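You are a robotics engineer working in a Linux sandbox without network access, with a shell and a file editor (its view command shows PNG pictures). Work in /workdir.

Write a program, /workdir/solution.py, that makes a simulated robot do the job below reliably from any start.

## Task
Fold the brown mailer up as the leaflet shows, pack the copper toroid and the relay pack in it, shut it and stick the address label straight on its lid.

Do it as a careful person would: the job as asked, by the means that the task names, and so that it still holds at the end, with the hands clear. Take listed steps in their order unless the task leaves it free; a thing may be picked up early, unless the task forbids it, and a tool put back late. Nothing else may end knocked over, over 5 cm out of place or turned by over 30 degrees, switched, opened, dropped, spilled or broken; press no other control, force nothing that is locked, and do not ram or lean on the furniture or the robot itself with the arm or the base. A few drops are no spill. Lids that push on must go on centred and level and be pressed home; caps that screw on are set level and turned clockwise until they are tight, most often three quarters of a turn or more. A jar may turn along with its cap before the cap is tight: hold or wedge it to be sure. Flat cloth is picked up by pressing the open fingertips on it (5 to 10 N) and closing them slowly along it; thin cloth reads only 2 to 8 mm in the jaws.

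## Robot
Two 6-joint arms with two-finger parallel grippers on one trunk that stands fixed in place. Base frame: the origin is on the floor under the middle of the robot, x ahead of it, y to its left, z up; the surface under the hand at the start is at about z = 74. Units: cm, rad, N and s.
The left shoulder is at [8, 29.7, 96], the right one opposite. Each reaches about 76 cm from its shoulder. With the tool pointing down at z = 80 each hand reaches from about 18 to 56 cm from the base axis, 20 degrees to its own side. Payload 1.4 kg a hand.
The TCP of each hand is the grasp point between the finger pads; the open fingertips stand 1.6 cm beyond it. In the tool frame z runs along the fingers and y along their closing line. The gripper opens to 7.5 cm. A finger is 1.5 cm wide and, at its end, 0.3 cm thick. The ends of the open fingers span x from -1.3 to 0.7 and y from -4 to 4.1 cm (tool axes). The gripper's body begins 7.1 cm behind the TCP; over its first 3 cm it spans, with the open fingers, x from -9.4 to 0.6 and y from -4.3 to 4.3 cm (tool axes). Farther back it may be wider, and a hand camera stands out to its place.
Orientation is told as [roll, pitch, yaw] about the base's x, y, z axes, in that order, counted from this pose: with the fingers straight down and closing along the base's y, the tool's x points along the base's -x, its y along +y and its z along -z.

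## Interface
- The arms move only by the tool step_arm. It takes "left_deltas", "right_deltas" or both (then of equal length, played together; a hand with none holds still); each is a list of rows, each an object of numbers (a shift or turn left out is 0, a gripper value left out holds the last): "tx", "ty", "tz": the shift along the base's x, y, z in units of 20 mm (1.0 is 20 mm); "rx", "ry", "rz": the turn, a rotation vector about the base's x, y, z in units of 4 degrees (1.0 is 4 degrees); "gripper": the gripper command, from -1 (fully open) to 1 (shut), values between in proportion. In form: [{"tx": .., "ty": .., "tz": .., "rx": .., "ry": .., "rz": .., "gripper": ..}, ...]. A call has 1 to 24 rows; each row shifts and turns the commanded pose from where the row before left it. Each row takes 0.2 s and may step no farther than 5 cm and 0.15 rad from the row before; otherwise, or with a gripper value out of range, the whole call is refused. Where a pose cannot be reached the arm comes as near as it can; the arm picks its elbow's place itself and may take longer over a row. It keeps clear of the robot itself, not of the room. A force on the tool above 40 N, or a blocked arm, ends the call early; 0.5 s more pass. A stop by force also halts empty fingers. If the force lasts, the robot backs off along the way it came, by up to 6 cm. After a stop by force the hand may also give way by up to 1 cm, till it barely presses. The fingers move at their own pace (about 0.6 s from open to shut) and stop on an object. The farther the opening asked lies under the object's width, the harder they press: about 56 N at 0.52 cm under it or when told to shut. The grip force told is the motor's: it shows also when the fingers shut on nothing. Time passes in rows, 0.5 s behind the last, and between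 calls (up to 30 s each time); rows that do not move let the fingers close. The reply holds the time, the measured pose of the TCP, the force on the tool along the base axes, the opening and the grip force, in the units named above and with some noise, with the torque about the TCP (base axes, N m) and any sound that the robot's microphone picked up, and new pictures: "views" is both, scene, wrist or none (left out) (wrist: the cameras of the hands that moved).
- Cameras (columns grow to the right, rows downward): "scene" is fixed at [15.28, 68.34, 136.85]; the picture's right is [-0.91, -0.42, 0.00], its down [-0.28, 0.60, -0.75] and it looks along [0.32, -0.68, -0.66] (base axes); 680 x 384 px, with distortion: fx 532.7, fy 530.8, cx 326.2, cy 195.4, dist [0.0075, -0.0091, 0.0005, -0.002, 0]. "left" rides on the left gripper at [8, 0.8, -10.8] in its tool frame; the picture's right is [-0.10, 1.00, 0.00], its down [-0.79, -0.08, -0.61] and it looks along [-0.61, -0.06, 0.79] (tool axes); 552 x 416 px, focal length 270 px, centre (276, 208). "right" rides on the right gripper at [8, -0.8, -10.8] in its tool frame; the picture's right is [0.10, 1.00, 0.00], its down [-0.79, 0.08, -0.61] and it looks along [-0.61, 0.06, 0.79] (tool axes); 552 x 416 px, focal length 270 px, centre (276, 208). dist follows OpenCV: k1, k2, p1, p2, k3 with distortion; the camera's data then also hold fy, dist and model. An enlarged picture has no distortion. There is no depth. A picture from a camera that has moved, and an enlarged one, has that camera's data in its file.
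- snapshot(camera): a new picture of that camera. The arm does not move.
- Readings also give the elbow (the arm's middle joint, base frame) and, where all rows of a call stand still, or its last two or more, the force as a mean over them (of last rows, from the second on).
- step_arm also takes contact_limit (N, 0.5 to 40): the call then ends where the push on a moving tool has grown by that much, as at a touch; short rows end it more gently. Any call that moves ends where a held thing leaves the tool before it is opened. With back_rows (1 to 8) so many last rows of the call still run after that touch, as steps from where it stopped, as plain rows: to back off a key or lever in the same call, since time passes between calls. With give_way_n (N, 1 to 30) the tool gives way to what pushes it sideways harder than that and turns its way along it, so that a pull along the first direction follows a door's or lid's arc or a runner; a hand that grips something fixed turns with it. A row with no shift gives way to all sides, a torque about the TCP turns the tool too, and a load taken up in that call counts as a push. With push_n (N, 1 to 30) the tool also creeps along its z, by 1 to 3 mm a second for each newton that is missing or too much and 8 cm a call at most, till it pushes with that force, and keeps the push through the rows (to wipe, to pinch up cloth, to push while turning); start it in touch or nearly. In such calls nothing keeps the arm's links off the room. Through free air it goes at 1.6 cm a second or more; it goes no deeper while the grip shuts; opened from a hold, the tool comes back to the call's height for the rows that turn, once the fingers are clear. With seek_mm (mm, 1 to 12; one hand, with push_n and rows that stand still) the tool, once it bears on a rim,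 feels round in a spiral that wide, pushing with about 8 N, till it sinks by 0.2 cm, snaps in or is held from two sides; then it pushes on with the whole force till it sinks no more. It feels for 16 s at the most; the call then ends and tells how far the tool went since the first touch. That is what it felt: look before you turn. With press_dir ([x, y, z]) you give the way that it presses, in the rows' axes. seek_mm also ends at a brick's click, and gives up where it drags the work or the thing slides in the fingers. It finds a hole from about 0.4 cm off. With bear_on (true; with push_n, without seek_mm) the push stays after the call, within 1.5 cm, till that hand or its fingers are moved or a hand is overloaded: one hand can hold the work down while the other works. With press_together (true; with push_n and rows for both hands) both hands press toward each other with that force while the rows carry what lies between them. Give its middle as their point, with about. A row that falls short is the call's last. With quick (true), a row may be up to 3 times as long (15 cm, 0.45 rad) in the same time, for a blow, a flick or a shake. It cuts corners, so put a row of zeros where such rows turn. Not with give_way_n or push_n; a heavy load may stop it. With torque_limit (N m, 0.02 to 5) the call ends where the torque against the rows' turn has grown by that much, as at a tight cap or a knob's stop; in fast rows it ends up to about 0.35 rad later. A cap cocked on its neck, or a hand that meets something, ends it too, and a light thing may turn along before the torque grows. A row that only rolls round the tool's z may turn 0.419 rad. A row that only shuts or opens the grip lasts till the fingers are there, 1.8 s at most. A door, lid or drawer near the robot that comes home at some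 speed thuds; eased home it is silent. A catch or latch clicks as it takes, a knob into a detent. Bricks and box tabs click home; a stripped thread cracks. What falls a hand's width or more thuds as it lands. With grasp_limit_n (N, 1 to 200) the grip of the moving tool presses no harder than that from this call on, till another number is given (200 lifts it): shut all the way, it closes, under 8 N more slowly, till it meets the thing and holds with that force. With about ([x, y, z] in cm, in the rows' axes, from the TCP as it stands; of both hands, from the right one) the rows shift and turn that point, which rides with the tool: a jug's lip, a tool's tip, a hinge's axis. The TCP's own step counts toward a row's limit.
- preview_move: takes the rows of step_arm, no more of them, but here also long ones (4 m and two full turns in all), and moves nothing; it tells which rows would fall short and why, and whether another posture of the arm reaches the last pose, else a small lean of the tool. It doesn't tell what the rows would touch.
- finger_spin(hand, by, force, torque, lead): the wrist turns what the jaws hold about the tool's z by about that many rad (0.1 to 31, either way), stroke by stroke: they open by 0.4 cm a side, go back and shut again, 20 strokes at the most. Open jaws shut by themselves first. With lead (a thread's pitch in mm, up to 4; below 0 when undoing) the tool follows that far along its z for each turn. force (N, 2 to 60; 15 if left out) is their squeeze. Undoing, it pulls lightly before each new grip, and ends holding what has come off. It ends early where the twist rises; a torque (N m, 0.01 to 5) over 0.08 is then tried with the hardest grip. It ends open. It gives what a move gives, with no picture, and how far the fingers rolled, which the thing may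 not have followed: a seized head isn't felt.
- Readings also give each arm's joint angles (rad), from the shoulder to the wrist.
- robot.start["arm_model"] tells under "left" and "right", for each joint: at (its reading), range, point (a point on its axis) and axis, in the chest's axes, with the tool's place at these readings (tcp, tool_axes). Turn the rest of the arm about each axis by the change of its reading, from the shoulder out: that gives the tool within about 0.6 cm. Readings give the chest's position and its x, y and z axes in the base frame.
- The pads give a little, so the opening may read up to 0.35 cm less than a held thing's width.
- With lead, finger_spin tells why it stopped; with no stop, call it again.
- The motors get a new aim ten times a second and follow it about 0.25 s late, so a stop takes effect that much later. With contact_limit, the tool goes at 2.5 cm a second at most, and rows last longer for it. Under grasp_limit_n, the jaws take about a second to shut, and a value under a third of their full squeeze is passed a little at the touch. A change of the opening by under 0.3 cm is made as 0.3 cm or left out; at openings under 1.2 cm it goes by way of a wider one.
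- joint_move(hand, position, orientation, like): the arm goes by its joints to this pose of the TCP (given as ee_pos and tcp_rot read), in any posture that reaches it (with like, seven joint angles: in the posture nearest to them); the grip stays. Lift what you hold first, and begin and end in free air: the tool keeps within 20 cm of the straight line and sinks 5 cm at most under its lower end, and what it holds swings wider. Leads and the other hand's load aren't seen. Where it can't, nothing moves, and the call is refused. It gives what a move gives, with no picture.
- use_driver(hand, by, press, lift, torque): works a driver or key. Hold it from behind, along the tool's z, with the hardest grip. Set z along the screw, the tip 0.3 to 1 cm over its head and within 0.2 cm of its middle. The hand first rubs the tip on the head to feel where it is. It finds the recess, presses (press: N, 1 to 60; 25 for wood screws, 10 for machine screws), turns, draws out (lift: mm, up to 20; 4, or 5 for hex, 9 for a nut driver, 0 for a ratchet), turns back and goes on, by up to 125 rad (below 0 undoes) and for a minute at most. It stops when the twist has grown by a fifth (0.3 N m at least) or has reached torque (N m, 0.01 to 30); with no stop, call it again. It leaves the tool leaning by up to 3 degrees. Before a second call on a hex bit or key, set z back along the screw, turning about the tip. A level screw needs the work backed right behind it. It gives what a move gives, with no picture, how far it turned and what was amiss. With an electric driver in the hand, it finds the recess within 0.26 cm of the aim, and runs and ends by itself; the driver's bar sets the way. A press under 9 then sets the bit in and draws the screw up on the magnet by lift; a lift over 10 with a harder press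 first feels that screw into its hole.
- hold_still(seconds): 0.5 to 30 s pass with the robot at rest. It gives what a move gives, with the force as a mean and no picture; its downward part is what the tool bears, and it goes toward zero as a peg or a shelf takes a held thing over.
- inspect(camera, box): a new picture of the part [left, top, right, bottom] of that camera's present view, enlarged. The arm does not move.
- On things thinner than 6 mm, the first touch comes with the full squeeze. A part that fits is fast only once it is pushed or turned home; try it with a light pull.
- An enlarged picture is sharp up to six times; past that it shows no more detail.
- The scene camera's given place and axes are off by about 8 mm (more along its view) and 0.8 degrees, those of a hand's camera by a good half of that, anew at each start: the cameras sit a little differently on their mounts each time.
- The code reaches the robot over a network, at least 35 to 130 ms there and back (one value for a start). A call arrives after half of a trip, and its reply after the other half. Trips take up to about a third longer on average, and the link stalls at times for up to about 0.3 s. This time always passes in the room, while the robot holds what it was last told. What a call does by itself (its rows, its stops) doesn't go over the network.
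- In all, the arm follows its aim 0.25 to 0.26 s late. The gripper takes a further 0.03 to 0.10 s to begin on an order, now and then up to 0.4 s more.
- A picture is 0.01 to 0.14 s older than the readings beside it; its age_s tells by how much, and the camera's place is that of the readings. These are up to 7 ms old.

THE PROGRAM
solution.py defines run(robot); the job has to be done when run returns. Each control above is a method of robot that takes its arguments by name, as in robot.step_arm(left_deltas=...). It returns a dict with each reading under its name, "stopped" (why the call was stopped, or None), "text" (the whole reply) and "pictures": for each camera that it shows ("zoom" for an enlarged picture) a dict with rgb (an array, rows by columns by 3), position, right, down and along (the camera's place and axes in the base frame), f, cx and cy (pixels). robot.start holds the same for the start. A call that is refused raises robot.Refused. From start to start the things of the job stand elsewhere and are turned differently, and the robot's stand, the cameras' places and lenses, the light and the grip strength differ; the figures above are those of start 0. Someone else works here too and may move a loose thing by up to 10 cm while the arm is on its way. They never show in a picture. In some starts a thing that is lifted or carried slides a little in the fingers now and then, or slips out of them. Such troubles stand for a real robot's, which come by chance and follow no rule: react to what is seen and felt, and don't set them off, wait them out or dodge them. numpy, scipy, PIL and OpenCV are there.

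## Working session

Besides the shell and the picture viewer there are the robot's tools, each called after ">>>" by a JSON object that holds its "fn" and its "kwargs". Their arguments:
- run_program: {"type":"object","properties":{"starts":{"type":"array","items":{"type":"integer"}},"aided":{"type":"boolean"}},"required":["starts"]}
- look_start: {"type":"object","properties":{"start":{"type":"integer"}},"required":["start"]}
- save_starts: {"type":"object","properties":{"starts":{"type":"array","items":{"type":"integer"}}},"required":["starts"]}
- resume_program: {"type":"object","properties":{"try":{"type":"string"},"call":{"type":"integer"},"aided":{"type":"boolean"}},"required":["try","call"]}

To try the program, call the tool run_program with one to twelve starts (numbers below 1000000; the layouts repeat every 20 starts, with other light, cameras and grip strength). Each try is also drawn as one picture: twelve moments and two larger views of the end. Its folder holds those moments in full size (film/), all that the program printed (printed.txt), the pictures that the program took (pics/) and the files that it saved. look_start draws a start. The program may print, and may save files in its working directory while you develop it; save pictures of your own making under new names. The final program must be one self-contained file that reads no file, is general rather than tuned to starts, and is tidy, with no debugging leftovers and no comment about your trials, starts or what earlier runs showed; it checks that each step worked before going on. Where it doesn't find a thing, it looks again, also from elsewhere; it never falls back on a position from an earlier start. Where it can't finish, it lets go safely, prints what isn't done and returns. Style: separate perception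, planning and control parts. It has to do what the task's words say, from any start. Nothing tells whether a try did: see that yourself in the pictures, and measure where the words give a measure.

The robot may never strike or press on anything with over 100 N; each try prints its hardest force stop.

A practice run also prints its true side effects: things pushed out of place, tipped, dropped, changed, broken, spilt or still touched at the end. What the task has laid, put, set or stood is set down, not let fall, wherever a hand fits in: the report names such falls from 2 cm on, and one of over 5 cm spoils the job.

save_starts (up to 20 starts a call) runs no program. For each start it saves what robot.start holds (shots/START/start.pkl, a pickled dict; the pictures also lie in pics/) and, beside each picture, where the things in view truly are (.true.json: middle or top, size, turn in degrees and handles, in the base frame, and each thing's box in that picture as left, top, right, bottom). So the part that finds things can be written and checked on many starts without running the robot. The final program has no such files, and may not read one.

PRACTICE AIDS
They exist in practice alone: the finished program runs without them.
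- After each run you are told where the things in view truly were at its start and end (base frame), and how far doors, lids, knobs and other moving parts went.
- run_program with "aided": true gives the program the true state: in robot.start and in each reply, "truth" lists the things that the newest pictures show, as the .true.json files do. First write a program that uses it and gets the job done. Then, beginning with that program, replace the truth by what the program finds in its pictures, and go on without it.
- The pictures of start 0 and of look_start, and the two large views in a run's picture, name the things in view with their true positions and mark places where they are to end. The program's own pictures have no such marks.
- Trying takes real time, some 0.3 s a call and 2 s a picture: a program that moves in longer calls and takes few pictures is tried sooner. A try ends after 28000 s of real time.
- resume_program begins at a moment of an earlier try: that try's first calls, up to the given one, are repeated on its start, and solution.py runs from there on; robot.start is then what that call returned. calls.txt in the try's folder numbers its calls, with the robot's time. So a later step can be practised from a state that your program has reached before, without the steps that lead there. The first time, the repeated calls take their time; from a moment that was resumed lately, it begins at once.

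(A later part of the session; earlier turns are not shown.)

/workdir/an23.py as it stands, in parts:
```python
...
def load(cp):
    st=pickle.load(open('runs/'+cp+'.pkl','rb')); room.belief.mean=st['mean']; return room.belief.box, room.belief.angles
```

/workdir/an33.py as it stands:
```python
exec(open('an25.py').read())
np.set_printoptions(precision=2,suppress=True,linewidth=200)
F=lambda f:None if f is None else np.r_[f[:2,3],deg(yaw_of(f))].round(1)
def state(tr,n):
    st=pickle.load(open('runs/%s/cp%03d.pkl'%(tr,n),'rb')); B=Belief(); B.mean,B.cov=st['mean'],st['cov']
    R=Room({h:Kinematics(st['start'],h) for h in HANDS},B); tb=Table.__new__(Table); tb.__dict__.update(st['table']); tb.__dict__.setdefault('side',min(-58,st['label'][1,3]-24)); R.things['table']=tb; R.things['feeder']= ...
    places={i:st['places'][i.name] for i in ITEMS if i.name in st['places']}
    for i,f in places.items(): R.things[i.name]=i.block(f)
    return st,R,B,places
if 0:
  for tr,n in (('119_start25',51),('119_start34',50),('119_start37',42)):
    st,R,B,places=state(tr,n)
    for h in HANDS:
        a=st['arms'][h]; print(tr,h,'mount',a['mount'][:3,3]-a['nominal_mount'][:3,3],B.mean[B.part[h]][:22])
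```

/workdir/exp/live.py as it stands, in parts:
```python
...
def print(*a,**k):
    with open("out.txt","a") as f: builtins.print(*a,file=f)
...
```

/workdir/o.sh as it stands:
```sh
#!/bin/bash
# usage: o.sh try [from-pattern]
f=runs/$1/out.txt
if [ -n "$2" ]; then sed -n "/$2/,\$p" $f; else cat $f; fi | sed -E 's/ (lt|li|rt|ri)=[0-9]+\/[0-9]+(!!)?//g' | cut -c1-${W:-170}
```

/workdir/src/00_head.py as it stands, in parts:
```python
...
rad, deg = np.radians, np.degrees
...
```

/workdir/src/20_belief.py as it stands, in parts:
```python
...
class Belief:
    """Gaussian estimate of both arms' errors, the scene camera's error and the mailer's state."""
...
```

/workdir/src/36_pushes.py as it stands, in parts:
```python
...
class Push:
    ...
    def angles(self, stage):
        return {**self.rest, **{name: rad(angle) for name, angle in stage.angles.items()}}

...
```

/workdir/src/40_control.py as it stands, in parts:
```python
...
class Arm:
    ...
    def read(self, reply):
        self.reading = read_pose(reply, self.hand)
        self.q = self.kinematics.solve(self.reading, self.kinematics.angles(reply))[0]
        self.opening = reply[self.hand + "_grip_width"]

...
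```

```bash
cd /workdir; cat > an75.py <<'E'
exec(open('an61.py').read().split("if __name__")[0])
import glob,os
for s in (154,121,123,124,125,126,127,131,133,135,137):
    tr='135_start%d'%s; out=[]
    tasks={int(l.split('call')[1].split()[0]):l.split('call')[0][5:].strip() for l in open('runs/%s/out.txt'%tr) if l.startswith('TASK')}
    for f in sorted(glob.glob('runs/%s/cp*.pkl'%tr)):
        n=int(f[-7:-4]); st=pickle.load(open(f,'rb')); B=Belief(); B.mean=st['mean']
        if B.angles['back']>.1 and n<620: out.append('%s:%d'%(''.join(w[0] for w in tasks[n].split()),deg(B.angles['back'])))
    print(s,' '.join(out))
E
python3 an75.py; W=150 ./o.sh 135_start154 "TASK back call 177" | head -60
```

```text
154 b:63 rbe:84 rbe:59 lbe:57 lfe:57 rfe:58 u:58 u:71 r:71 r:69 rp:68 c:69 ct:69 c:69 rw:69 lw:73 t:73 l:69 l:70
121 b:63 rbe:83 lbe:64 lfe:70 rfe:70 u:70 r:84 r:87 rp:89 c:89 ct:89 c:89 ct:89 c:89 rw:89 lw:88 t:89 l:89
123 b:63 rbe:83 lbe:63 lfe:65 rfe:66 u:66 r:84 r:87 rp:89 c:89 ct:89 c:89 rw:89 lw:88 t:88 l:89 l:89 l:89 l:89 l:89 l:89
124 b:63 rbe:82 rbe:76 lbe:64 lfe:65 rfe:65 u:65 r:83 r:81
125 b:62 rbe:83 lbe:67 lfe:67 rfe:67 u:67 r:83 r:87 rp:89 c:89 ct:89 c:89 rw:89 lw:88 t:89 l:89 l:90 l:90 l:91 l:91 l:91 l:91
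126 b:63 rbe:82 lbe:65 lfe:67 rfe:67 u:67 r:83 r:88 rp:89 c:89 ct:89 c:89 rw:89 lw:88 t:89 l:89
127 b:62 rbe:83 lbe:65 lfe:67 rfe:66 u:66 r:83 r:82 u:77 r:82 r:81 r:87 rp:89 c:89 rp:89 rp:89 rp:89 rp:89 rp:89
131 b:63 rbe:84 lbe:65 lfe:67 rfe:67 u:68 r:85 r:87 rp:88 c:89 ct:89 c:88 rw:89 lw:89 t:88 l:90 l:87 l:87
133 b:63 rbe:82 lbe:63 lfe:64 rfe:64 u:64 r:83 r:81 r:88 rp:89 c:89 ct:89 c:89 rw:89 lw:89 t:89 l:89
135 b:63 rbe:83 lbe:65 lfe:67 rfe:67 u:67 r:83 r:87 rp:88 c:89 ct:88 c:88 rw:89 lw:89 t:89 l:89 l:89 l:89 l:89 l:89 l:89
137 b:61 rbe:83 lbe:64 lfe:65 rfe:65 u:66 r:84 r:86 rp:89 c:89 ct:89 c:89 rw:89 rw:118 rw:120 lw:120 lw:122 lw:123
TASK back call 177 t 328 real 369 cpu 39
  look[182] box [ 38.8   2.3 -85.9] err [-0.3  0.   0.1] 
  look[185] box [ 38.7   2.2 -85.5] err [-0.4 -0.1  0.5] 
     at[187] l tip [0.  2.9 8.4] w 0.00 f [9.6, -0.2, -4.3] angles [105.    1.8] lag [-0.  -0.   0.3] more [-0.  -0.   0.3] 
     at[188] l tip [ 0.1 -0.6  6.9] w 0.00 f [8.5, -0.6, -4.5] angles [130.    3.6] lag [-0.1 -0.1  0.1] more [-0.2 -0.1  0.4] 
     at[190] l tip [ 0.1 -2.2  5.4] w 0.00 f [2.2, 1.3, 5.3] angles [143.   10.5] lag [-0.1 -0.1 -0. ] more [-0.3 -0.9  0. ] 
     pushed[191] l tip [ 0.1 -2.2  5.4] w 0.00 f [2.2, 1.3, 5.3]  
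  obs[199] box [ 38.7   2.2 -85.6] err [-0.3 -0.1  0.4] front=78/76 lbe=-7/-7
TASK right back ear call 199 t 406 real 469 cpu 56
  look[203] box [ 38.7   2.2 -85.6] err [-0.3 -0.1  0.4] 
  look[205] box [ 38.5   2.1 -86. ] err [-0.1 -0.2  0. ] 
     at[209] r tip [11.8  4.9  2.7] w 0.00 f [-0.8, 0.0, -5.6] angles [18.2 91. ] lag [ 0.  -0.3 -0.2] more [0.8 1.4 0.5] 
     at[211] r tip [11.   2.7  2.7] w 0.00 f [1.8, -2.7, 3.7] angles [51.7 91. ] lag [-0.  -0.2 -0.4] more [ 0.2 -0.1 -0.7] 
     at[214] r tip [ 8.  -0.9  2.2] w 0.00 f [1.3, -1.4, -1.8] angles [85.1 85.7] lag [1.3 2.5 0.2] more [-0.1  0.5 -0.4] 
     at[217] r tip [6.9 2.9 3.9] w 0.00 f [-2.6, 1.0, 10.0] angles [118.6  78.6] lag [ 0.3 -0.7 -1.3] more [ 2.1  0.5 -3.9] 
     at[220] r tip [5.2 3.7 3.7] w 0.00 f [-4.1, 0.3, 10.4] angles [152.  72.] lag [ 0.8 -0.2 -1.2] more [ 2.4 -0.1 -4.4] 
     pushed[221] r tip [5.2 3.7 3.7] w 0.00 f [-4.1, 0.3, 10.4]  
  obs[229] box [ 38.8   2.7 -84.6] err [-0.4 -0.1  0.4] front=80/78 lbe=-4/-6 rbe=55/55
TASK right back ear call 229 t 454 real 532 cpu 61
  look[233] box [ 38.8   2.7 -84.6] err [-0.4 -0.1  0.4] 
  look[235] box [ 38.9   2.7 -84.3] err [-0.3 -0.1  0.7] 
     at[238] r tip [9.2 1.5 2.3] w 0.00 f [1.7, 0.4, -4.8] angles [80.8 86.6] lag [0.3 0.3 0.1] more [0.9 0.8 0.1] 
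     at[240] r tip [7.9 1.5 2.3] w 0.00 f [0.1, -0.9, 2.4] angles [104.5  81.6] lag [0.2 0.2 0.3] more [ 0.7 -0.4 -0.1] 
     at[241] r tip [6.9 2.9 2.6] w 0.00 f [-4.4, -3.5, 4.6] angles [128.3  76.6] lag [-0.1 -0.4 -0. ] more [ 0.6 -0.9 -0.1] 
     at[242] r tip [6.3 3.4 2. ] w 0.00 f [-5.4, -4.1, 4.4] angles [152.  72.] lag [-0.3  0.1  0.4] more [ 0.2 -0.8  0.4] 
     pushed[243] r tip [6.3 3.4 2. ] w 0.00 f [-5.4, -4.1, 4.4]  
  obs[251] box [ 38.9   2.8 -84.7] err [-0.3  0.   0.3] front=80/78 lbe=-4/-6 rbe=85/85
TASK left back ear call 251 t 490 real 587 cpu 66
  look[253] box [ 38.8   2.8 -84.7] err [-0.4  0.   0.3] lfe=-1/2
  look[255] box [ 38.9   2.7 -84.9] err [-0.3 -0.1  0.1] lfe=-1/2
     at[259] l tip [-11.8   4.1   2.2] w 0.00 f [1.3, -1.3, -2.3] angles [18.3 91. ] lag [0.  0.6 0.2] more [-0.9  1.3 -0.8] 
     at[261] l tip [-11.    2.6   2.1] w 0.00 f [2.0, 2.5, 3.8] angles [51.8 91. ] lag [ 0.  -0.   0.2] more [-0.3  0.5 -0.6] 
     at[262] l tip [-9.3  1.8  2.4] w 0.00 f [2.3, 3.0, -4.1] angles [85.2 85.7] lag [ 0.  -0.2  0. ] more [-0.2  0.4 -0.6] 
     at[263] l tip [-7.3  2.3  2.4] w 0.00 f [-3.9, 2.9, 3.8] angles [118.6  78.6] lag [ 0.1 -0.2  0.2] more [-0.2  0.2 -0.4] 
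     at[264] l tip [-6.2  3.6  2. ] w 0.00 f [-4.9, 3.0, 4.7] angles [152.  72.] lag [ 0.3 -0.1  0.4] more [0.2 0.  0.1] 
     pushed[265] l tip [-6.2  3.6  2. ] w 0.00 f [-4.9, 3.0, 4.7]  
  obs[273] box [ 38.8   2.8 -84.4] err [-0.3  0.   0.6] front=80/78 lbe=88/89 lfe=-1/2 rbe=85/85
TASK left front ear call 273 t 530 real 641 cpu 71
  look[278] box [ 38.8   2.8 -84.4] err [-0.3  0.   0.6] lfe=-1/3 rt=0/-1
  look[280] box [ 38.9   2.7 -84.3] err [-0.2 -0.1  0.7] lfe=-1/3 rt=0/-1
     gripped[282] l tip [-11.1  -4.2   2.5] w 0.20 f [0.5, -1.8, 3.3]  
     at[283] l tip [-8.5 -2.4  2.9] w 0.20 f [-6.0, 4.4, 0.5] angles [90] lag [0.  0.3 0.3] more [0. 0. 0.] 
     at[284] l tip [-6.  -3.5  2.7] w 0.22 f [5.8, -4.9, -2.0] angles [160] lag [ 0.3 -0.5  0.1] more [0. 0. 0.] 
     pushed[285] l tip [-6.  -3.5  2.7] w 0.22 f [5.8, -4.9, -2.0]  
  obs[292] box [ 39.1   2.8 -86.4] err [-0.4  0.   0.6] front=76/75 lbe=88/89 lfe=87/90 rbe=85/85
TASK right front ear call 292 t 573 real 686 cpu 76
  look[296] box [ 39.1   2.7 -86.4] err [-0.4 -0.1  0.6] lfe=87/90 rt=0/-2
  look[298] box [ 39.2   2.7 -86.3] err [-0.3 -0.1  0.7] lfe=87/90 rt=0/-1
     gripped[300] r tip [11.2 -4.4  2.7] w 0.20 f [-1.7, 0.5, 2.3]  
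     at[301] r tip [ 8.5 -2.4  3.1] w 0.22 f [-6.9, -4.9, -0.8] angles [90] lag [-0.   0.1  0.2] more [0. 0. 0.] 
     at[302] r tip [ 5.9 -3.8  2.7] w 0.22 f [5.1, 7.3, -3.8] angles [160] lag [-0.2 -0.4  0.1] more [0. 0. 0.] 
     pushed[303] r tip [ 5.9 -3.8  2.7] w 0.22 f [5.1, 7.3, -3.8]  
  obs[310] box [ 39.4   2.7 -85. ] err [-0.3 -0.1  0. ] front=74/72 lbe=88/89 lfe=87/90 rbe=85/84 rfe=88/90
TASK uprighting call 310 t 613 real 728 cpu 80
  move [ 39.4   2.7 -85. ] -> [ 37.5   0.  -92. ]
  look[314] box [ 39.4   2.7 -85. ] err [-0.3 -0.1  0. ] lfe=87/90
  obs[323] box [ 37.6  -0.1 -92.4] err [-0.3 -0.1 -0.4] lbe=88/89 lfe=87/89 ro=0/2 rt=0/-2 rbe=85/84 rfe=88/89
  look[326] box [ 37.6  -0.  -92.4] err [-0.3 -0.  -0.4] 
  look[328] box [ 37.4  -0.1 -92.4] err [-0.5 -0.1 -0.4] 
     at[330] r tip [ 5.6  9.6 15.4] w 0.00 f [10.4, 0.4, -1.3] angles [69.7  8.1  1.8] lag [0.  0.2 0.3] more [0.  0.3 0.4] 
```

```bash
cd /workdir; cat src/37_places.py; cat vj.py
```

```text
# ---------------------------------------------------------------- planning: where the mailer should lie

BEST_PLACE = level(37.5, 0, rad(-92))


def fitting(room, frame, ways, angles):
    """The first of these ways to work on the mailer for which there is room when it lies in this frame, or None."""
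    return next((way for way in ways if way.fits(room, frame, angles)), None)


def mailer_room(room, frames, angles):
    """For each frame, how far the mailer stays from the things around it, from the robot, and from toppling off the table."""
    shape = mailer_points(angles)
    shape = shape[np.unique(np.rint(shape / 2.2), axis=0, return_index=True)[1]]
    shape = np.vstack([shape[::3], Model(np.eye(4), angles).points[::3]])
    gaps = []
    for part in np.array_split(np.asarray(frames), len(frames) // 1000 + 1):
        points = shape @ np.swapaxes(part[:, :3, :3], 1, 2) + part[:, None, :3, 3]
        limits = [thing.distance(points) for thing in room.things.values()] + [points[..., 0] - 10.5]
        limits.append(np.where(shape[:, 2] > 1.2, room.BEAM.distance(points), np.inf))
        gaps.append(np.minimum(np.min(limits, (0, 2)), part[:, 0, 3] + 3.5 * part[:, 0, 1] - room.things["table"].edge - 5))
    return np.concatenate(gaps)


def awkwardness(frame, wanted):
    shift = np.abs(frame[:2, 3] - wanted[:2, 3])
    return shift @ [1, 0.12] + 0.3 * deg(abs(wrap(yaw_of(frame) - yaw_of(wanted))))


def best_frame(room, wanted, angles, suits):
    """The frame nearest to the wanted one in which the mailer has room and which suits the next job, also if it is
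    missed a little; or None."""
    frames = sorted((level(wanted[0, 3] + x, y, yaw_of(wanted) + rad(turn)) for x in np.arange(-9, 7.6, 1.5)
                     for y in wanted[1, 3] + np.arange(-21, 22, 3) for turn in (0, -4, 4, -9, 9, -16, 16, -25, 25, -35, 35)),
                    key=lambda frame: awkwardness(frame, wanted))
    front = 11.5 if angles["front"] < rad(55) else 6
    frames = [frame for frame, spare in zip(frames, mailer_room(room, frames, angles))
              if spare > 0.7 and min(apply(frame, vec(u, -front, 0))[0] for u in (-4, 4)) > room.things["table"].edge]
    fallback = None
    for frame in filter(suits, frames[:200]):
        if all(suits(frame @ level(0, 0.6 * way, rad(2 * way), 0)) for way in (-1, 1)):
            return frame
        fallback = frame if fallback is None else fallback
    return fallback


def frames_between(start, goal):
    count = max(1, math.ceil(max(np.array(gap(start, goal)) / [1.2, rad(4)])))
    return [blend(start, goal, share) for share in np.linspace(0, 1, count + 1)]


def plan_slide(room, start, goal, angles):
    """Frames, closely spaced, through which the mailer can slide from one to another."""
    direct = frames_between(start, goal)
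    spare = mailer_room(room, direct, angles)
    if spare.min() > min(spare[0], spare[-1], 1.5) - 0.25:
        return direct
    axes = np.arange(16, 54, 1.5), np.arange(-26, 27, 2.0), rad(np.arange(0, 360, 10))
    states = np.stack(np.meshgrid(*axes, indexing="ij"), -1)
    index = np.arange(states.size // 3).reshape(states.shape[:3])
    frames = np.array([level(*state) for state in states.reshape(-1, 3)])
    toll = 1 + 12 * np.maximum(0, 2 - mailer_room(room, frames, angles)) ** 2
    toll[np.r_[index[[0, -1]].ravel(), index[:, [0, -1]].ravel()]] = 1e6
    links = [(index.ravel(), np.roll(index, step, (0, 1, 2)).ravel(), np.linalg.norm(np.multiply(step, [1.5, 2, 2.6])))
             for step in itertools.product((-1, 0, 1), repeat=3) if any(step)]
    first, second, costs = (np.concatenate(parts) for parts in zip(*[(a, b, length * (toll[a] + toll[b])) for a, b, length in links]))
    nearest = lambda frame: np.argmin(np.linalg.norm(frames[:, :2] - frame[:2], axis=(1, 2)) + 1e-5 * toll
                                      + 20 * np.linalg.norm(frames[:, :2, 0] - frame[:2, 0], axis=1))
    before = dijkstra(csr_matrix((costs, (first, second))), indices=nearest(goal), return_predecessors=True)[1]
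    nodes = [nearest(start)]
    while before[nodes[-1]] >= 0:
        nodes.append(before[nodes[-1]])
    corners = [start] + list(frames[nodes[1:-1]]) + [goal]
    spare, path, here = mailer_room(room, corners, angles), [start], 0
    while here < len(corners) - 1:
        there = next((k for k in range(len(corners) - 1, here + 1, -1)
                      if mailer_room(room, frames_between(corners[here], corners[k]), angles).min()
                      > min(spare[here:k + 1].min(), 1.5) - 0.25), here + 1)
        path, here = path + frames_between(corners[here], corners[there])[1:], there
    return path


class Slide:
    """Slides the mailer along as much of a path as both hands can, with their shut fingertips pressed on the card."""

    PRESS, DRAG = 7.0, 0.27  # N; and the share of that which it takes to move the card
    SPOTS = [(side * u, v) for side in (-1, 1) for u, v in
             ((17.8, 0), (11.6, 0), (6.5, -2.5), (6.5, 2.5), (6, -7.4), (6, 7.4), (5.5, 12.4), (5.5, 16.6), (3.5, 21.3))]
    LEANS = ((6, 0), (14, 6), (10, -12), (24, 8), (10, 20), (22, 22), (34, 12))  # toward the hand's side, and toward the robot

    def __init__(self, room, path, angles):
        shut, path = angles["lid"] > rad(80), path[:20]
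        spots = np.array([(u, 0, HEIGHT + CARD) for u in (-6.3, 6.3)] if shut else
                         [(*spot, CARD) for spot in self.SPOTS if lies_flat(spot, angles)])
        card = None if shut else standing_card(path[0], [angles])
        tracks = np.stack([apply(frame, spots) for frame in path], 1)
        merit = lambda a, b, count: count + 0.08 * min(np.linalg.norm(spots[a.spot] - spots[b.spot]), 24) - 0.06 * (a.lean + b.lean)
        pairs = [(a, b) for a, b in itertools.product(*[self.ways(room, hand, tracks, card) for hand in HANDS])
                 if np.linalg.norm(spots[a.spot] - spots[b.spot]) > 10]
        best, bound = (-np.inf, None, 0), lambda pair: merit(*pair, min(way.count for way in pair))
        for a, b in sorted(pairs, key=bound, reverse=True)[:150]:
            if bound((a, b)) <= best[0]:
                break
            count = min(a.count, b.count)
            count = np.sum(np.minimum.accumulate(clearance(a.centres[:count], b.centres[:count], a.radii)) > ARM_GAP + 1.5)
            if count > 1 and merit(a, b, count) > best[0]:
                best = (merit(a, b, count), (a, b), count)
        if best[1] is None:
            raise Trouble("no room to slide the mailer")
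        self.path = path[:best[2]]
        self.tools = {hand: way.tools[:best[2]] for hand, way in zip(HANDS, best[1])}

    def ways(self, room, hand, tracks, card):
        """For each spot's track, the poses of a hand that follow it farthest."""
        side = -SIDES[hand] * Y
        leans = [(lean, turn) for lean in self.LEANS for turn in (45, 0, 90)]
        tools = np.array([Press(leaning_axes(side, -X, *lean, turn), np.zeros(3)).tool for lean, turn in leans])
        tools = tools[None, :, None] + np.pad(tracks[:, None, :, :, None], [(0, 0)] * 3 + [(0, 1), (3, 0)])
        postures = room.postures(hand, tools)
        spare = np.minimum(room.leeway(hand, postures), room.body_leeway(hand, postures) - 1.5 - room.caution)
        spare = np.minimum(spare, tracks[:, None, :, 0] - room.things["table"].edge - 1)
        spare[..., 0] = np.minimum(spare[..., 0], room.leeway(hand, room.postures(hand, raised(tools[:, :, 0], 3)), card))
        spare[..., 1:][np.abs(np.diff(postures.q, axis=2)).max(-1) > 1] = 0
        counts = np.sum(np.minimum.accumulate(spare, 2) > 1.2, 2)
        slants = np.array([math.hypot(*lean) for lean, _ in leans])
        return [types.SimpleNamespace(spot=spot, count=counts[spot, k], lean=slants[k], tools=tools[spot, k],
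                                      centres=postures.centres[spot, k], radii=postures.radii)
                for spot in range(len(tracks)) for k in np.argsort(0.06 * slants - counts[spot], kind="stable")[:8] if counts[spot, k] > 1]


class Carry:
    """Slides the mailer along as much of a path as a hand can that grips its front wall."""

    def __init__(self, room, path, angles):
        card, self.path = standing_card(path[0], [angles], ("front",)), []
        for grip, hand in [(grip, hand) for hand in HANDS for grip in front_grips(hand, angles) + [FrontGrip(hand, angles, 2.4, 17)]]:
            if not room.allows(hand, [Step(path[0] @ tool, grip.width) for tool in (grip.approach, grip.first)], card):
                continue
            postures = room.postures(hand, np.array(path)[:, None] @ np.array([grip.approach, grip.tool]), grip.width)
            count = np.sum(np.minimum.accumulate(room.leeway(hand, postures).min(1)) > 0.8 + room.caution)
            if count > len(self.path):
                self.hand, self.grip, self.path = hand, grip, path[:count]


def vantage(room, hand, target, bearings, elevations, distances, card):
    """The first pose with room for the hand from which its camera sees a point clear of the fingers; failing that, the roomiest."""
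    lens = vec(8, 0, -10.8)
    tools = [placed(aimed(side * math.cos(rad(up + 16)) + Z * math.sin(rad(up + 16)), side),
                    target + distance * (side * math.cos(rad(up)) + Z * math.sin(rad(up))), lens)
             for side in map(heading, bearings) for distance in distances for up in elevations]
    spare = room.leeway(hand, room.postures(hand, tools, OPEN), card)
    return tools[np.argmax(np.minimum(spare, 1.5))]


def vantages(room, box, angles):
    """Poses from which both hands see the whole mailer."""
    points = apply(box, mailer_points(angles))
    middle = (points.min(0) + points.max(0)) / 2 * [1, 1, 0] + Z * (TABLE_Z + 4)
    for turn in (0, 15, 30):
        tools = {hand: vantage(room, hand, middle, -side * rad(np.array([125, 110, 140, 95, 75]) - turn), (42, 36, 48), (38, 34), points)
                 for hand, side in SIDES.items()}
        left, right = (room.postures(hand, tools[hand]) for hand in HANDS)
        if clearance(left.centres, right.centres, left.radii) > ARM_GAP + 2:
            return tools
    return {hand: rest_pose(hand, 100) for hand in HANDS}


def survey_poses(shift):
    """Poses of both hands that between them show the whole table."""
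    for x, y, z, turn, lean in ((25, 27, 101, -20, 0), (25, 27, 101, 22, 0), (38, 24, 99, -5, 28)):
        yield {hand: pose((x + shift, -side * (y - shift), z - shift / 2), rot(Z * rad(-side * turn)) @ rot(-Y * rad(lean)) @ TOOL_DOWN) for hand, side in SIDES.items()}


def calibration_poses(room, hand, middle):
    """Varied poses from which a hand sees the flat blank."""
    side = SIDES[hand]
    tools = [pose(middle + [x, side * y, z], rot(Z * rad(side * turn)) @ rot(Y * rad(pitch)) @ rot(X * rad(side * roll)) @ TOOL_DOWN)
             for x, y, z, turn, pitch, roll in ((5, -10, 14, 0, 0, 0), (3, -4, 10, 50, -25, 0), (0, 0, 10, -20, -25, 20),
                                                (0, -4, 9, 30, 0, -25), (3, -9, 8, 80, -10, 0), (3, 0, 8, 0, -20, 0))]
    return [tool for tool, spare in zip(tools, room.leeway(hand, room.postures(hand, tools, OPEN))) if spare > 1]
# virtual job: planning only.  usage: vj.py try[:call] ...
exec(open('an33.py').read())
import re
def virtual(tr,n=None):
    if n is None: n=int(re.search(r'TASK clearing call (\d+)',open('runs/%s/out.txt'%tr).read())[1])
    st,R,B,places=state(tr,n); log=[]; t0=time.time()
    class W:
        def __init__(s): s.places=places; s.label=st['label']; s.locked=set(st['locked']); s.inside=[]
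        def observe(s,h=()): pass
        def forget_item(s,i): s.places.pop(i,None); R.things.pop(i.name,None)
        def contents(s): return s.inside
        def find_label_again(s): pass
        def label_on_lid(s): pass
        def search_item(s,i): raise Trouble('search')
    w=W(); A=lambda n,a:B.expect(n,a,1)
    class Bn:
        def release(s,*a): pass
        def back_off(s): raise SystemError
        def slide(s,p): B.put(p.path[-1],.1,.1); log.append('S%s'%F(B.box).round().astype(int))
        def carry(s,p): B.put(p.path[-1],.1,.1); log.append('C%s'%F(B.box).round().astype(int))
        def pinch(s,p,a): A('front',22); log.append('pinch')
        def fold_over(s,p): A('front',80); log.append('fold')
        def tilt_base(s,p): A('back',64 if p.end>120 else 50); log.append('tilt%s%d/%d/%d'%(p.hand[0],p.end,p.tilt,deg(np.arccos(-p.grip.tool[2,2]))))
        def push(s,p,d=0):
            if 'ear' in p.panel: A(p.panel,90)
            else: A('back',40 if p.stages[-1].angles['back']==85 else 64 if deg(B.angles['back'])<58 else 83)
            log.append(''.join(x[0] for x in p.panel.split()))
        def swing(s,p,d): A(p.panel,55 if p.panel=='tuck' else 88); log.append(''.join(x[0] for x in p.panel.split()))
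        def roll(s,p):
            for part in ("outer","top","inner","front ear","back ear"): A(f"{p.hand} {part}",89.5); w.locked.add(f"{p.hand} {part}")
            A('front',88); A('back',88); log.append('roll')
        def shut(s,p):
            for n in ('lid','tuck'): A(n,90)
            log.append('shut')
    class H:
        def transfer(s,i,planner,into):
            p=planner(w.places[i]); log.append(('pack ' if into else 'park ')+i.name[0]+p.hand[0])
            if into: w.inside.append(i)
            else: w.places[i]=p.result; R.things[i.name]=i.block(p.result)
        def drag(s,i,planner):
            p=planner(w.places[i]); log.append('drag '+i.name[0]+p.hand[0]+str(F(p.result).round())); w.places[i]=p.result; R.things[i.name]=i.block(p.result)
        def peel(s,p): log.append('peel'+p.hand[0])
        def hover(s,p): return 1
        def lay(s,*a): pass
        def smooth(s,*a): pass
    j=Job.__new__(Job); j.belief,j.room,j.watcher,j.bench,j.handling=B,R,w,Bn(),H()
    j.unchecked=False; j.misses=0; j.front_was=-90; j.peel=None; j.__dict__.update(st['job']); j.layout=None; j.done-={'clearing'}; log.append(str(F(B.box).round()))
    try:
        while (t:=j.next_task()) is not None:
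            t1=time.time(); j.tries[t[0]]+=1; j.moving=[]; t[1]()
            if time.time()-t1>20: log.append('(%.0fs)'%(time.time()-t1))
            if j.tries[t[0]]>8: raise Trouble('loop')
        log.append('DONE')
    except Trouble as e: log.append('!! %s: %s'%(t[0],e))
    print(tr,'L%d'%(int(tr.split('start')[1])%20),' '.join(log).replace('  ',' ').replace('[ ','['),'%.0fs'%(time.time()-t0),flush=True)
if __name__=='__main__':
  for a in sys.argv[1:]:
    virtual(*[int(x) if x.isdigit() else x for x in a.split(':')])
```

```bash
cd /workdir; cat sub.py; cat src/55_things.py; cat src/45_watching.py
```

```text
def sub(f,a,b,n=1):
    s=open(f).read(); assert a in s,(f,a); open(f,'w').write(s.replace(a,b) if n==0 else s.replace(a,b,n))
def between(f,a,b,new):
    s=open(f).read(); i=s.index(a); j=s.index(b,i) if b else len(s); open(f,'w').write(s[:i]+new+s[j:])
# ---------------------------------------------------------------- control: the items and the label


class Handling:
    """Moves the items, and brings the label from its feeder to the lid."""

    ITEM_GRIP = 20  # N

    def __init__(self, bench):
        self.bench, self.rig, self.watcher = bench, bench.rig, bench.watcher
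        self.belief, self.room, self.arms = bench.belief, bench.room, bench.arms

    def reach_item(self, item, planner):
        """Brings a hand over an item, wherever it is by then; returns the plan for its transfer."""
        for _ in range(4):
            planned = self.watcher.places[item]
            plan = planner(planned)
            if plan is None:
                raise Trouble(f"no room to move the {item.name}")
            self.rig.travel({plan.hand: OPEN}, **{plan.hand: plan.approach, OTHER[plan.hand]: rest_pose(OTHER[plan.hand])})
            self.rig.settle(plan.hand, within=0.25, tries=2)
            if not self.watcher.sight_item(item, plan.hand):
                self.watcher.search_item(item)
                continue
            frame = min((self.watcher.places[item] @ level(0, 0, turn, 0) for turn in (0, math.pi)), key=lambda f: gap(f, planned)[1])
            if gap(frame, planned)[0] < 1.5 and gap(frame, planned)[1] < rad(12):
                plan.aim(frame)
                if self.room.body_leeway(plan.hand, self.room.commanded(plan.hand, [Step(plan.taking, OPEN)])).min() > 0.4:
                    return plan
        raise Trouble(f"the {item.name} did not stay where it was seen")

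    def holds(self, plan):
        return self.arms[plan.hand].opening > min(plan.width, 4.2) - 1.2

    def transfer(self, item, planner, into_box):
        """Picks an item up and sets it down as a planner tells."""
        plan = self.reach_item(item, planner)
        hand = plan.hand
        self.rig.go(speed=1.6, **{hand: plan.taking @ pose(-2.8 * Z)})
        self.rig.settle(hand, within=0.25, tries=2)
        self.rig.go(speed=0.8, **{hand: raised(plan.taking, 0.1)})
        if (self.arms[hand].tool - plan.taking)[2, 3] > 1.1:
            raise Trouble(f"a finger came down on the {item.name}")
        self.rig.settle(hand, within=0.15, tries=3)
        self.rig.grip(hand, 0, self.ITEM_GRIP)
        plan.taken(self.arms[hand].tool)
        self.bench.note("taken", hand)
        try:
            if abs(self.arms[hand].opening - plan.width) > 0.8:
                raise Trouble(f"the fingers missed the {item.name}")
            self.carry(plan, [raised(plan.taking, 1)] + plan.way)
            if into_box:
                self.aim_at_box(plan)
            self.carry(plan, [plan.above(plan.height)] * 2)
            self.rig.settle(hand, within=0.15, tries=2)
            self.carry(plan, [plan.above(z) for z in np.r_[np.arange(plan.height - 1.2, 1.5, -1.2), 1.2, 0.9]])
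            self.rig.settle(hand, within=0.2, tries=2)
            self.carry(plan, [plan.above(z) for z in (0.5, 0.2, -0.1)])
        except Trouble:
            self.put_down(plan)
            self.watcher.forget_item(item)
            raise
        self.bench.note("set down", hand)
        self.let_item_go(plan, plan.above(0))
        self.watcher.note_item(item, plan.result)

    def aim_at_box(self, plan):
        """From over the mailer, corrects where the item is to go; takes it back the way it came if the mailer is gone."""
        box = self.belief.box
        try:
            self.watcher.look(plan.hand)
        except Trouble:
            self.carry(plan, plan.way[::-1])
            raise
        plan.target = self.belief.box @ inv(box) @ plan.target

    def carry(self, plan, tools):
        self.rig.play({plan.hand: [Step(tool) for tool in tools]})
        if not self.holds(plan):
            raise Trouble(f"the {plan.item.name} slipped from the fingers")

    def put_down(self, plan):
        """Ends a transfer early: lowers what the hand still holds until it rests, and lets go."""
        tool = self.arms[plan.hand].goal
        if self.holds(plan):
            lowest = raised(tool, plan.taking[2, 3] - tool[2, 3])
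            with contextlib.suppress(Trouble):
                self.rig.play({plan.hand: self.rig.line(tool, lowest, 1)}, contact_limit=12)
        self.let_item_go(plan, self.arms[plan.hand].goal)

    def let_item_go(self, plan, tool):
        self.rig.grip(plan.hand, min(plan.width + plan.PLAY, OPEN))
        self.rig.play({plan.hand: [Step(tool @ pose(-Z * back)) for back in np.r_[0.4, np.arange(1, plan.height + 2, 1.5)]]})

    def peel(self, plan):
        """Takes the label off its feeder."""
        hand = plan.hand
        self.rig.travel({hand: plan.opening}, **{hand: self.watcher.label @ plan.viewing})
        self.rig.settle(hand, within=0.2, tries=2)
        self.belief.hand_moved(hand)
        label = self.watcher.sight_label(hand, self.watcher.label, "range")
        if label is None or gap(label, self.watcher.label)[0] > 4:
            raise Trouble("the label is not where it was")
        self.rig.go(speed=1.2, **{hand: label @ plan.approach})
        self.rig.settle(hand, within=0.15, tries=3)
        try:
            self.rig.go(speed=0.6, **{hand: label @ plan.astride})
            self.rig.settle(hand, within=0.22, tries=2)
            self.bench.play(label, **{hand: [Step(plan.closing(plan.pitch / 2), max(1.5, plan.opening / 2))] * 3 + [Step(plan.grip, 0)] * 5})
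            self.bench.note("pinched", hand, label=label)
            if not any(self.twists_off(plan, label, twist) for twist in plan.twists):
                raise Trouble("the label did not come off its backing")
        except Trouble:
            self.bench.play(label, **{hand: [Step(plan.astride @ pose(-back * Z), plan.opening) for back in (0, 0, 0, 0.5, 1, 2, 3.5, 5)]})
            raise
        self.bench.play(label, **{hand: [Step(tool) for tool in plan.lifting]})

    def twists_off(self, plan, label, twist):
        """Twists the pinched label; returns whether it can then be lifted."""
        hand, lifted = plan.hand, raised(plan.grip, plan.TEST_LIFT)
        self.bench.play(label, **{hand: [Step(plan.twisted(twist * share)) for share in (0, 0.25, 0.5, 0.7, 0.85, 1, 1)]})
        self.bench.note("twisted", hand, label=label)
        self.bench.play(label, **{hand: [Step(blend(plan.twisted(twist), lifted, share)) for share in (0.25, 0.5, 0.75, 1)]})
        self.bench.note("tested", hand, label=label)
        return self.bench.tip(hand, label)[2] > apply(lifted, FINGERTIP)[2] - 0.45

    def hover(self, plan):
        """Holds the label over the lid and turns it straight; returns whether the other hand's camera shows it there."""
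        hand, holder = plan.hand, OTHER[plan.hand]
        self.rig.travel({hand: 0}, **{hand: self.belief.box @ LABEL_PLACE @ raised(plan.hovering, 4), holder: self.watcher.over_lid(holder)})
        self.watcher.look(holder)
        for _ in range(3):
            self.rig.go(speed=1, **{hand: self.belief.box @ LABEL_PLACE @ plan.hovering})
            self.rig.settle(hand, within=0.2, tries=2)
            held = self.arms[hand].tool @ inv(plan.flat)
            seen = self.watcher.sight_label(holder, held, "pitch", least=0.35)
            if seen is None:
                return False
            turn = yaw_of(inv(held) @ seen)
            self.bench.note("hovering", hand, turn=deg(turn))
            plan.held_as(turn_about(apply(plan.flat, FINGERTIP), -turn * Z) @ plan.flat)
            if abs(turn) < rad(1.5):
                break
        return True

    def lay(self, plan):
        """Lays the label that a hand holds on the lid, and draws that hand out while the other presses it on."""
        hand, holder, frame = plan.hand, OTHER[plan.hand], self.belief.box @ LABEL_PLACE
        self.rig.go(speed=0.5, **{hand: frame @ raised(plan.hovering, -0.4)})
        self.rig.settle(hand)
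        self.bench.play(frame, **{hand: [Step(raised(plan.lowering[0], z)) for z in (0.7, 0.35)] + [Step(tool) for tool in plan.lowering]})
        self.bench.note("laid", hand)
        for _ in range(3):
            with contextlib.suppress(Trouble):
                plan.fits(self.room, self.belief.box, self.belief.angles, 0)
                self.rig.travel({holder: 0}, **{holder: self.belief.box @ plan.hold.approach})
                self.rig.settle(holder, within=0.2, tries=2)
                self.bench.take_down(holder, plan.hold)
                break
        self.bench.play(frame, **{hand: [Step(plan.lowering[-1], 0.5)] + [Step(plan.leaving[0], 1.0)] * 3 + [Step(tool, 1.0) for tool in plan.leaving]})
        self.bench.note("left", hand)
        self.bench.release(holder)
        self.belief.nudged(0.4, 2)

    def smooth(self, label):
        """Presses the label on at its corners and sides."""
        box = self.belief.box
        for hand, side in SIDES.items():
            spots = [apply(inv(box) @ label, vec(side * u, v, 0))[:2] for u, v in ((0.9, -1.9), (3.2, -1.9), (3.2, 1.8), (0.9, 0.6))]
            for index, (_, hold) in enumerate(filter(None, [lid_press(self.room, box, spot, 9, [hand]) for spot in spots])):
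                self.rig.travel({hand: 0}, **{hand: box @ hold.approach, **({} if index else {OTHER[hand]: rest_pose(OTHER[hand])})})
                self.bench.play(box, **{hand: hold.taking() + hold.leaving()})
# ---------------------------------------------------------------- control: looking

ITEMS = (RELAY, TOROID)


class Watcher:
    """Takes the cameras to where they are needed, and keeps track of where things are."""

    def __init__(self, rig):
        self.rig, self.belief, self.room, self.arms = rig, rig.belief, rig.room, rig.arms
        self.scene = Picture(rig.robot.start["pictures"]["scene"], "scene")
        self.places, self.label, self.locked = {}, None, set()

    @property
    def table(self):
        return self.room.things["table"]

    def note_item(self, item, frame):
        self.places[item], self.room.things[item.name] = frame, item.block(frame)

    def forget_item(self, item):
        self.places.pop(item, None)
        self.room.things.pop(item.name, None)

    def note_label(self, frame):
        self.label, self.room.things["feeder"] = frame, feeder_block(frame)

    def pictures(self, *hands):
        for hand in hands:
            self.belief.hand_moved(hand)
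        return [self.rig.picture(hand) for hand in hands]

    def close_up(self, source, points):
        """An enlarged picture of the part of a camera's view that holds these points, or None if they are outside it."""
        view = self.scene if source == "scene" else self.rig.wrap_picture(self.rig.robot.start["pictures"][source], source)
        self.belief.place_camera(view)
        pixels = view.project(points)
        half = view.size / 2 * np.clip((np.ptp(pixels, axis=0) / view.size).max(), 0.17, 1)
        middle = (pixels.min(0) + pixels.max(0)) / 2
        if np.any(np.abs(middle - view.size / 2) > view.size / 2):
            return None
        middle = np.clip(middle, half, view.size - half)
        return self.rig.picture(source, np.r_[middle - half, middle + half])

    def tour(self, shift):
        """Pictures of the whole table from both hands."""
        pictures = []
        for poses in survey_poses(shift):
            self.rig.travel(dict.fromkeys(HANDS, 0), **poses)
            pictures += self.pictures(*HANDS)
        return pictures

    def on_table(self, point):
        return self.table.edge < point[0] < 80 and abs(point[1]) < 55

    def find_mounts(self):
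        """Learns where each camera sits on its hand from the fingertips, as two close-ups with different grounds show them."""
        seen = {hand: [] for hand in HANDS}
        for poses in itertools.chain(survey_poses(4), survey_poses(0), [{hand: rest_pose(hand) for hand in HANDS}]):
            self.rig.travel(dict.fromkeys(seen, OPEN), **poses)
            for hand in list(seen):
                arm = self.arms[hand]
                mount = find_fingertips(self.rig.picture(hand, [156, 115, 396, 245]), arm.mount) if arm.opening > OPEN - 0.1 else None
                if mount is not None and any(gap(mount, other)[0] < 0.12 for other in seen[hand]):
                    arm.mount = mount
                    del seen[hand]
                elif mount is not None:
                    seen[hand].append(mount)
            if not seen:
                break

    def survey(self):
        """Finds the flat blank, the table's bounds, the items and the label."""
        for shift in (0, 4, 2, 6):
            self.belief.forget()
            self.room.things.clear()
            seen = self.tour(shift)
            pictures = [self.rig.picture("scene")] + seen
            if not fit_blank(self.belief, pictures):
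                continue
            self.room.things["table"] = Table(seen, self.belief.box)
            label, frames = find_label(seen, self.table.edge), [item.find(pictures, self.on_table) for item in ITEMS]
            if any(frame is None for frame in frames + [label]) or out_of_place(self.belief, seen, self.table):
                continue
            self.note_label(label)
            for item, frame in zip(ITEMS, frames):
                self.note_item(item, frame)
            self.table.clear(np.min([thing.distance(TABLE_GRID) for thing in self.room.without("table").things.values()], 0) < 3)
            return
        raise Trouble("the things of the job were not all found")

    def calibrate(self):
        """Learns the arms' errors from varied views of the flat blank."""
        middle = np.clip(self.belief.box[:3, 3], [34, -8, TABLE_Z], [42, 8, TABLE_Z])
        for hand in HANDS:
            for tool in calibration_poses(self.room, hand, middle):
                self.visit(hand, tool)
                self.look(hand)

    def look(self, *hands):
        """Refines the mailer's pose from where these hands are."""
        pictures, before = self.pictures(*hands), self.belief.copy()
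        fit_mailer(self.belief, pictures)
        if out_of_place(self.belief, pictures, self.table):
            self.belief.take_over(before)
            raise Trouble("the mailer is not where it was")

    def overview(self):
        """Pictures of the whole mailer: from both hands, and from the scene camera if it has it in view."""
        self.rig.travel(dict.fromkeys(HANDS, 0), **vantages(self.room, self.belief.box, self.belief.angles))
        points = apply(self.belief.box, mailer_points(self.belief.angles))
        scene = self.close_up("scene", np.vstack([points + 5 * way for way in (X, -X, Y, -Y, Z)]))
        return self.pictures(*HANDS) + ([] if scene is None else [scene])

    def observe(self, hinges=()):
        """Measures the mailer anew, when these of its hinges may have come to any angle."""
        free = [name for name in HINGES if name not in self.locked]
        self.belief.loosen([self.belief.hinge(name) for name in free], rad(1.5))
        self.belief.nudged(0.15, 0.7)
        pictures, before = self.overview(), self.belief.copy()
        reassess(self.belief, pictures, [name for name in free if name in hinges], self.table)
        flat = all(angle < rad(30) for angle in before.angles.values())
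        for search in ([], free, free):
            if not out_of_place(self.belief, pictures[:2], self.table):
                break
            self.belief.take_over(before)
            self.belief.nudged(1, 4)
            if flat and search and (frame := find_blank(pictures := self.tour(0))) is not None:
                self.belief.put(frame, 2, 6)
            relocate(self.belief, pictures[:2])
            pictures = self.overview()
            reassess(self.belief, pictures, [name for name in free if name in hinges or name in search], self.table)
        if out_of_place(self.belief, pictures[:2], self.table):
            raise Trouble("the mailer was not found again")
        for item, place in list(self.places.items()):
            frame = item.find(pictures, lambda point: np.linalg.norm(point - place[:3, 3]) < 13)
            if frame is not None and gap(frame, place)[0] > 2:
                self.note_item(item, frame)

    def sight_item(self, item, hand):
        """Whether a hand's camera shows an item near its noted place; notes the new one."""
        place = self.places[item][:3, 3]
        frame = item.find(self.pictures(hand), lambda point: np.linalg.norm(point - place) < 13)
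        if frame is not None:
            self.note_item(item, frame)
        return frame is not None

    def search_item(self, item):
        """Looks all over the table for an item."""
        self.forget_item(item)
        for shift in (0, 4):
            frame = item.find(self.tour(shift) + [self.rig.picture("scene")], self.on_table)
            if frame is not None:
                return self.note_item(item, frame)
        raise Trouble(f"the {item.name} was not found")

    def vantage(self, hand, frame, bearings, elevations, distances):
        """A pose from which a hand sees a frame's origin; the bearings count from its x."""
        card = apply(self.belief.box, mailer_points(self.belief.angles))
        return vantage(self.room, hand, frame[:3, 3], yaw_of(frame) + rad(np.array(bearings)), elevations, distances, card)

    def visit(self, hand, tool):
        self.rig.travel({hand: 0}, **{hand: tool, OTHER[hand]: rest_pose(OTHER[hand])})

    def over_lid(self, hand):
        return self.vantage(hand, self.belief.box @ LABEL_PLACE, 90 - SIDES[hand] * vec(90, 105, 75, 120, 140), (50, 42, 58), (26, 30))

    def visit_any(self, vantage):
        """Takes the hand that has the more room for it to its vantage; returns that hand."""
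        tools = {hand: vantage(hand) for hand in HANDS}
        hand = max(HANDS, key=lambda hand: min(1.4, self.room.leeway(hand, self.room.postures(hand, tools[hand], OPEN))))
        self.visit(hand, tools[hand])
        return hand

    def contents(self):
        """The items that are seen to lie in the open mailer."""
        hand = self.visit_any(lambda hand: self.vantage(hand, self.belief.box, SIDES[hand] * vec(20, 0, 40, 60, 90) - 90, (72, 66, 60), (30, 27)))
        picture, = self.pictures(hand)
        return [item for item in ITEMS if item.lies_in(picture, self.belief.box)]

    def label_on_lid(self):
        """The label's pose on the lid, or None if it is not seen there."""
        hand = self.visit_any(self.over_lid)
        self.look(hand)
        return self.sight_label(hand, self.belief.box @ LABEL_PLACE)

    def sight_label(self, hand, frame, freedom=None, least=0.6):
        """The label's pose as a hand's camera shows it near a frame, or None if less than a share of its outline is seen."""
        picture = self.close_up(hand, apply(frame, 2 * LABEL_HALF * np.array([X, -X, Y, -Y])))
        found, share = (None, 0) if picture is None else fit_label(picture, frame, freedom)
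        return found if share > least else None

    def find_label_again(self):
        """Measures the label on its feeder from nearby; if it is not there, looks all over the table."""
        for shift in (None, 0, 4):
            label = self.label if shift is None else find_label(self.tour(shift), self.table.edge)
            if label is not None:
                self.note_label(label)
                self.visit("right", self.vantage("right", label, (-90, -65, -115, -40, -140, 0, 180), (55, 65, 45), (25, 29)))
                label = self.sight_label("right", label)
                if label is not None:
                    return self.note_label(label)
        raise Trouble("the label was not found")
```

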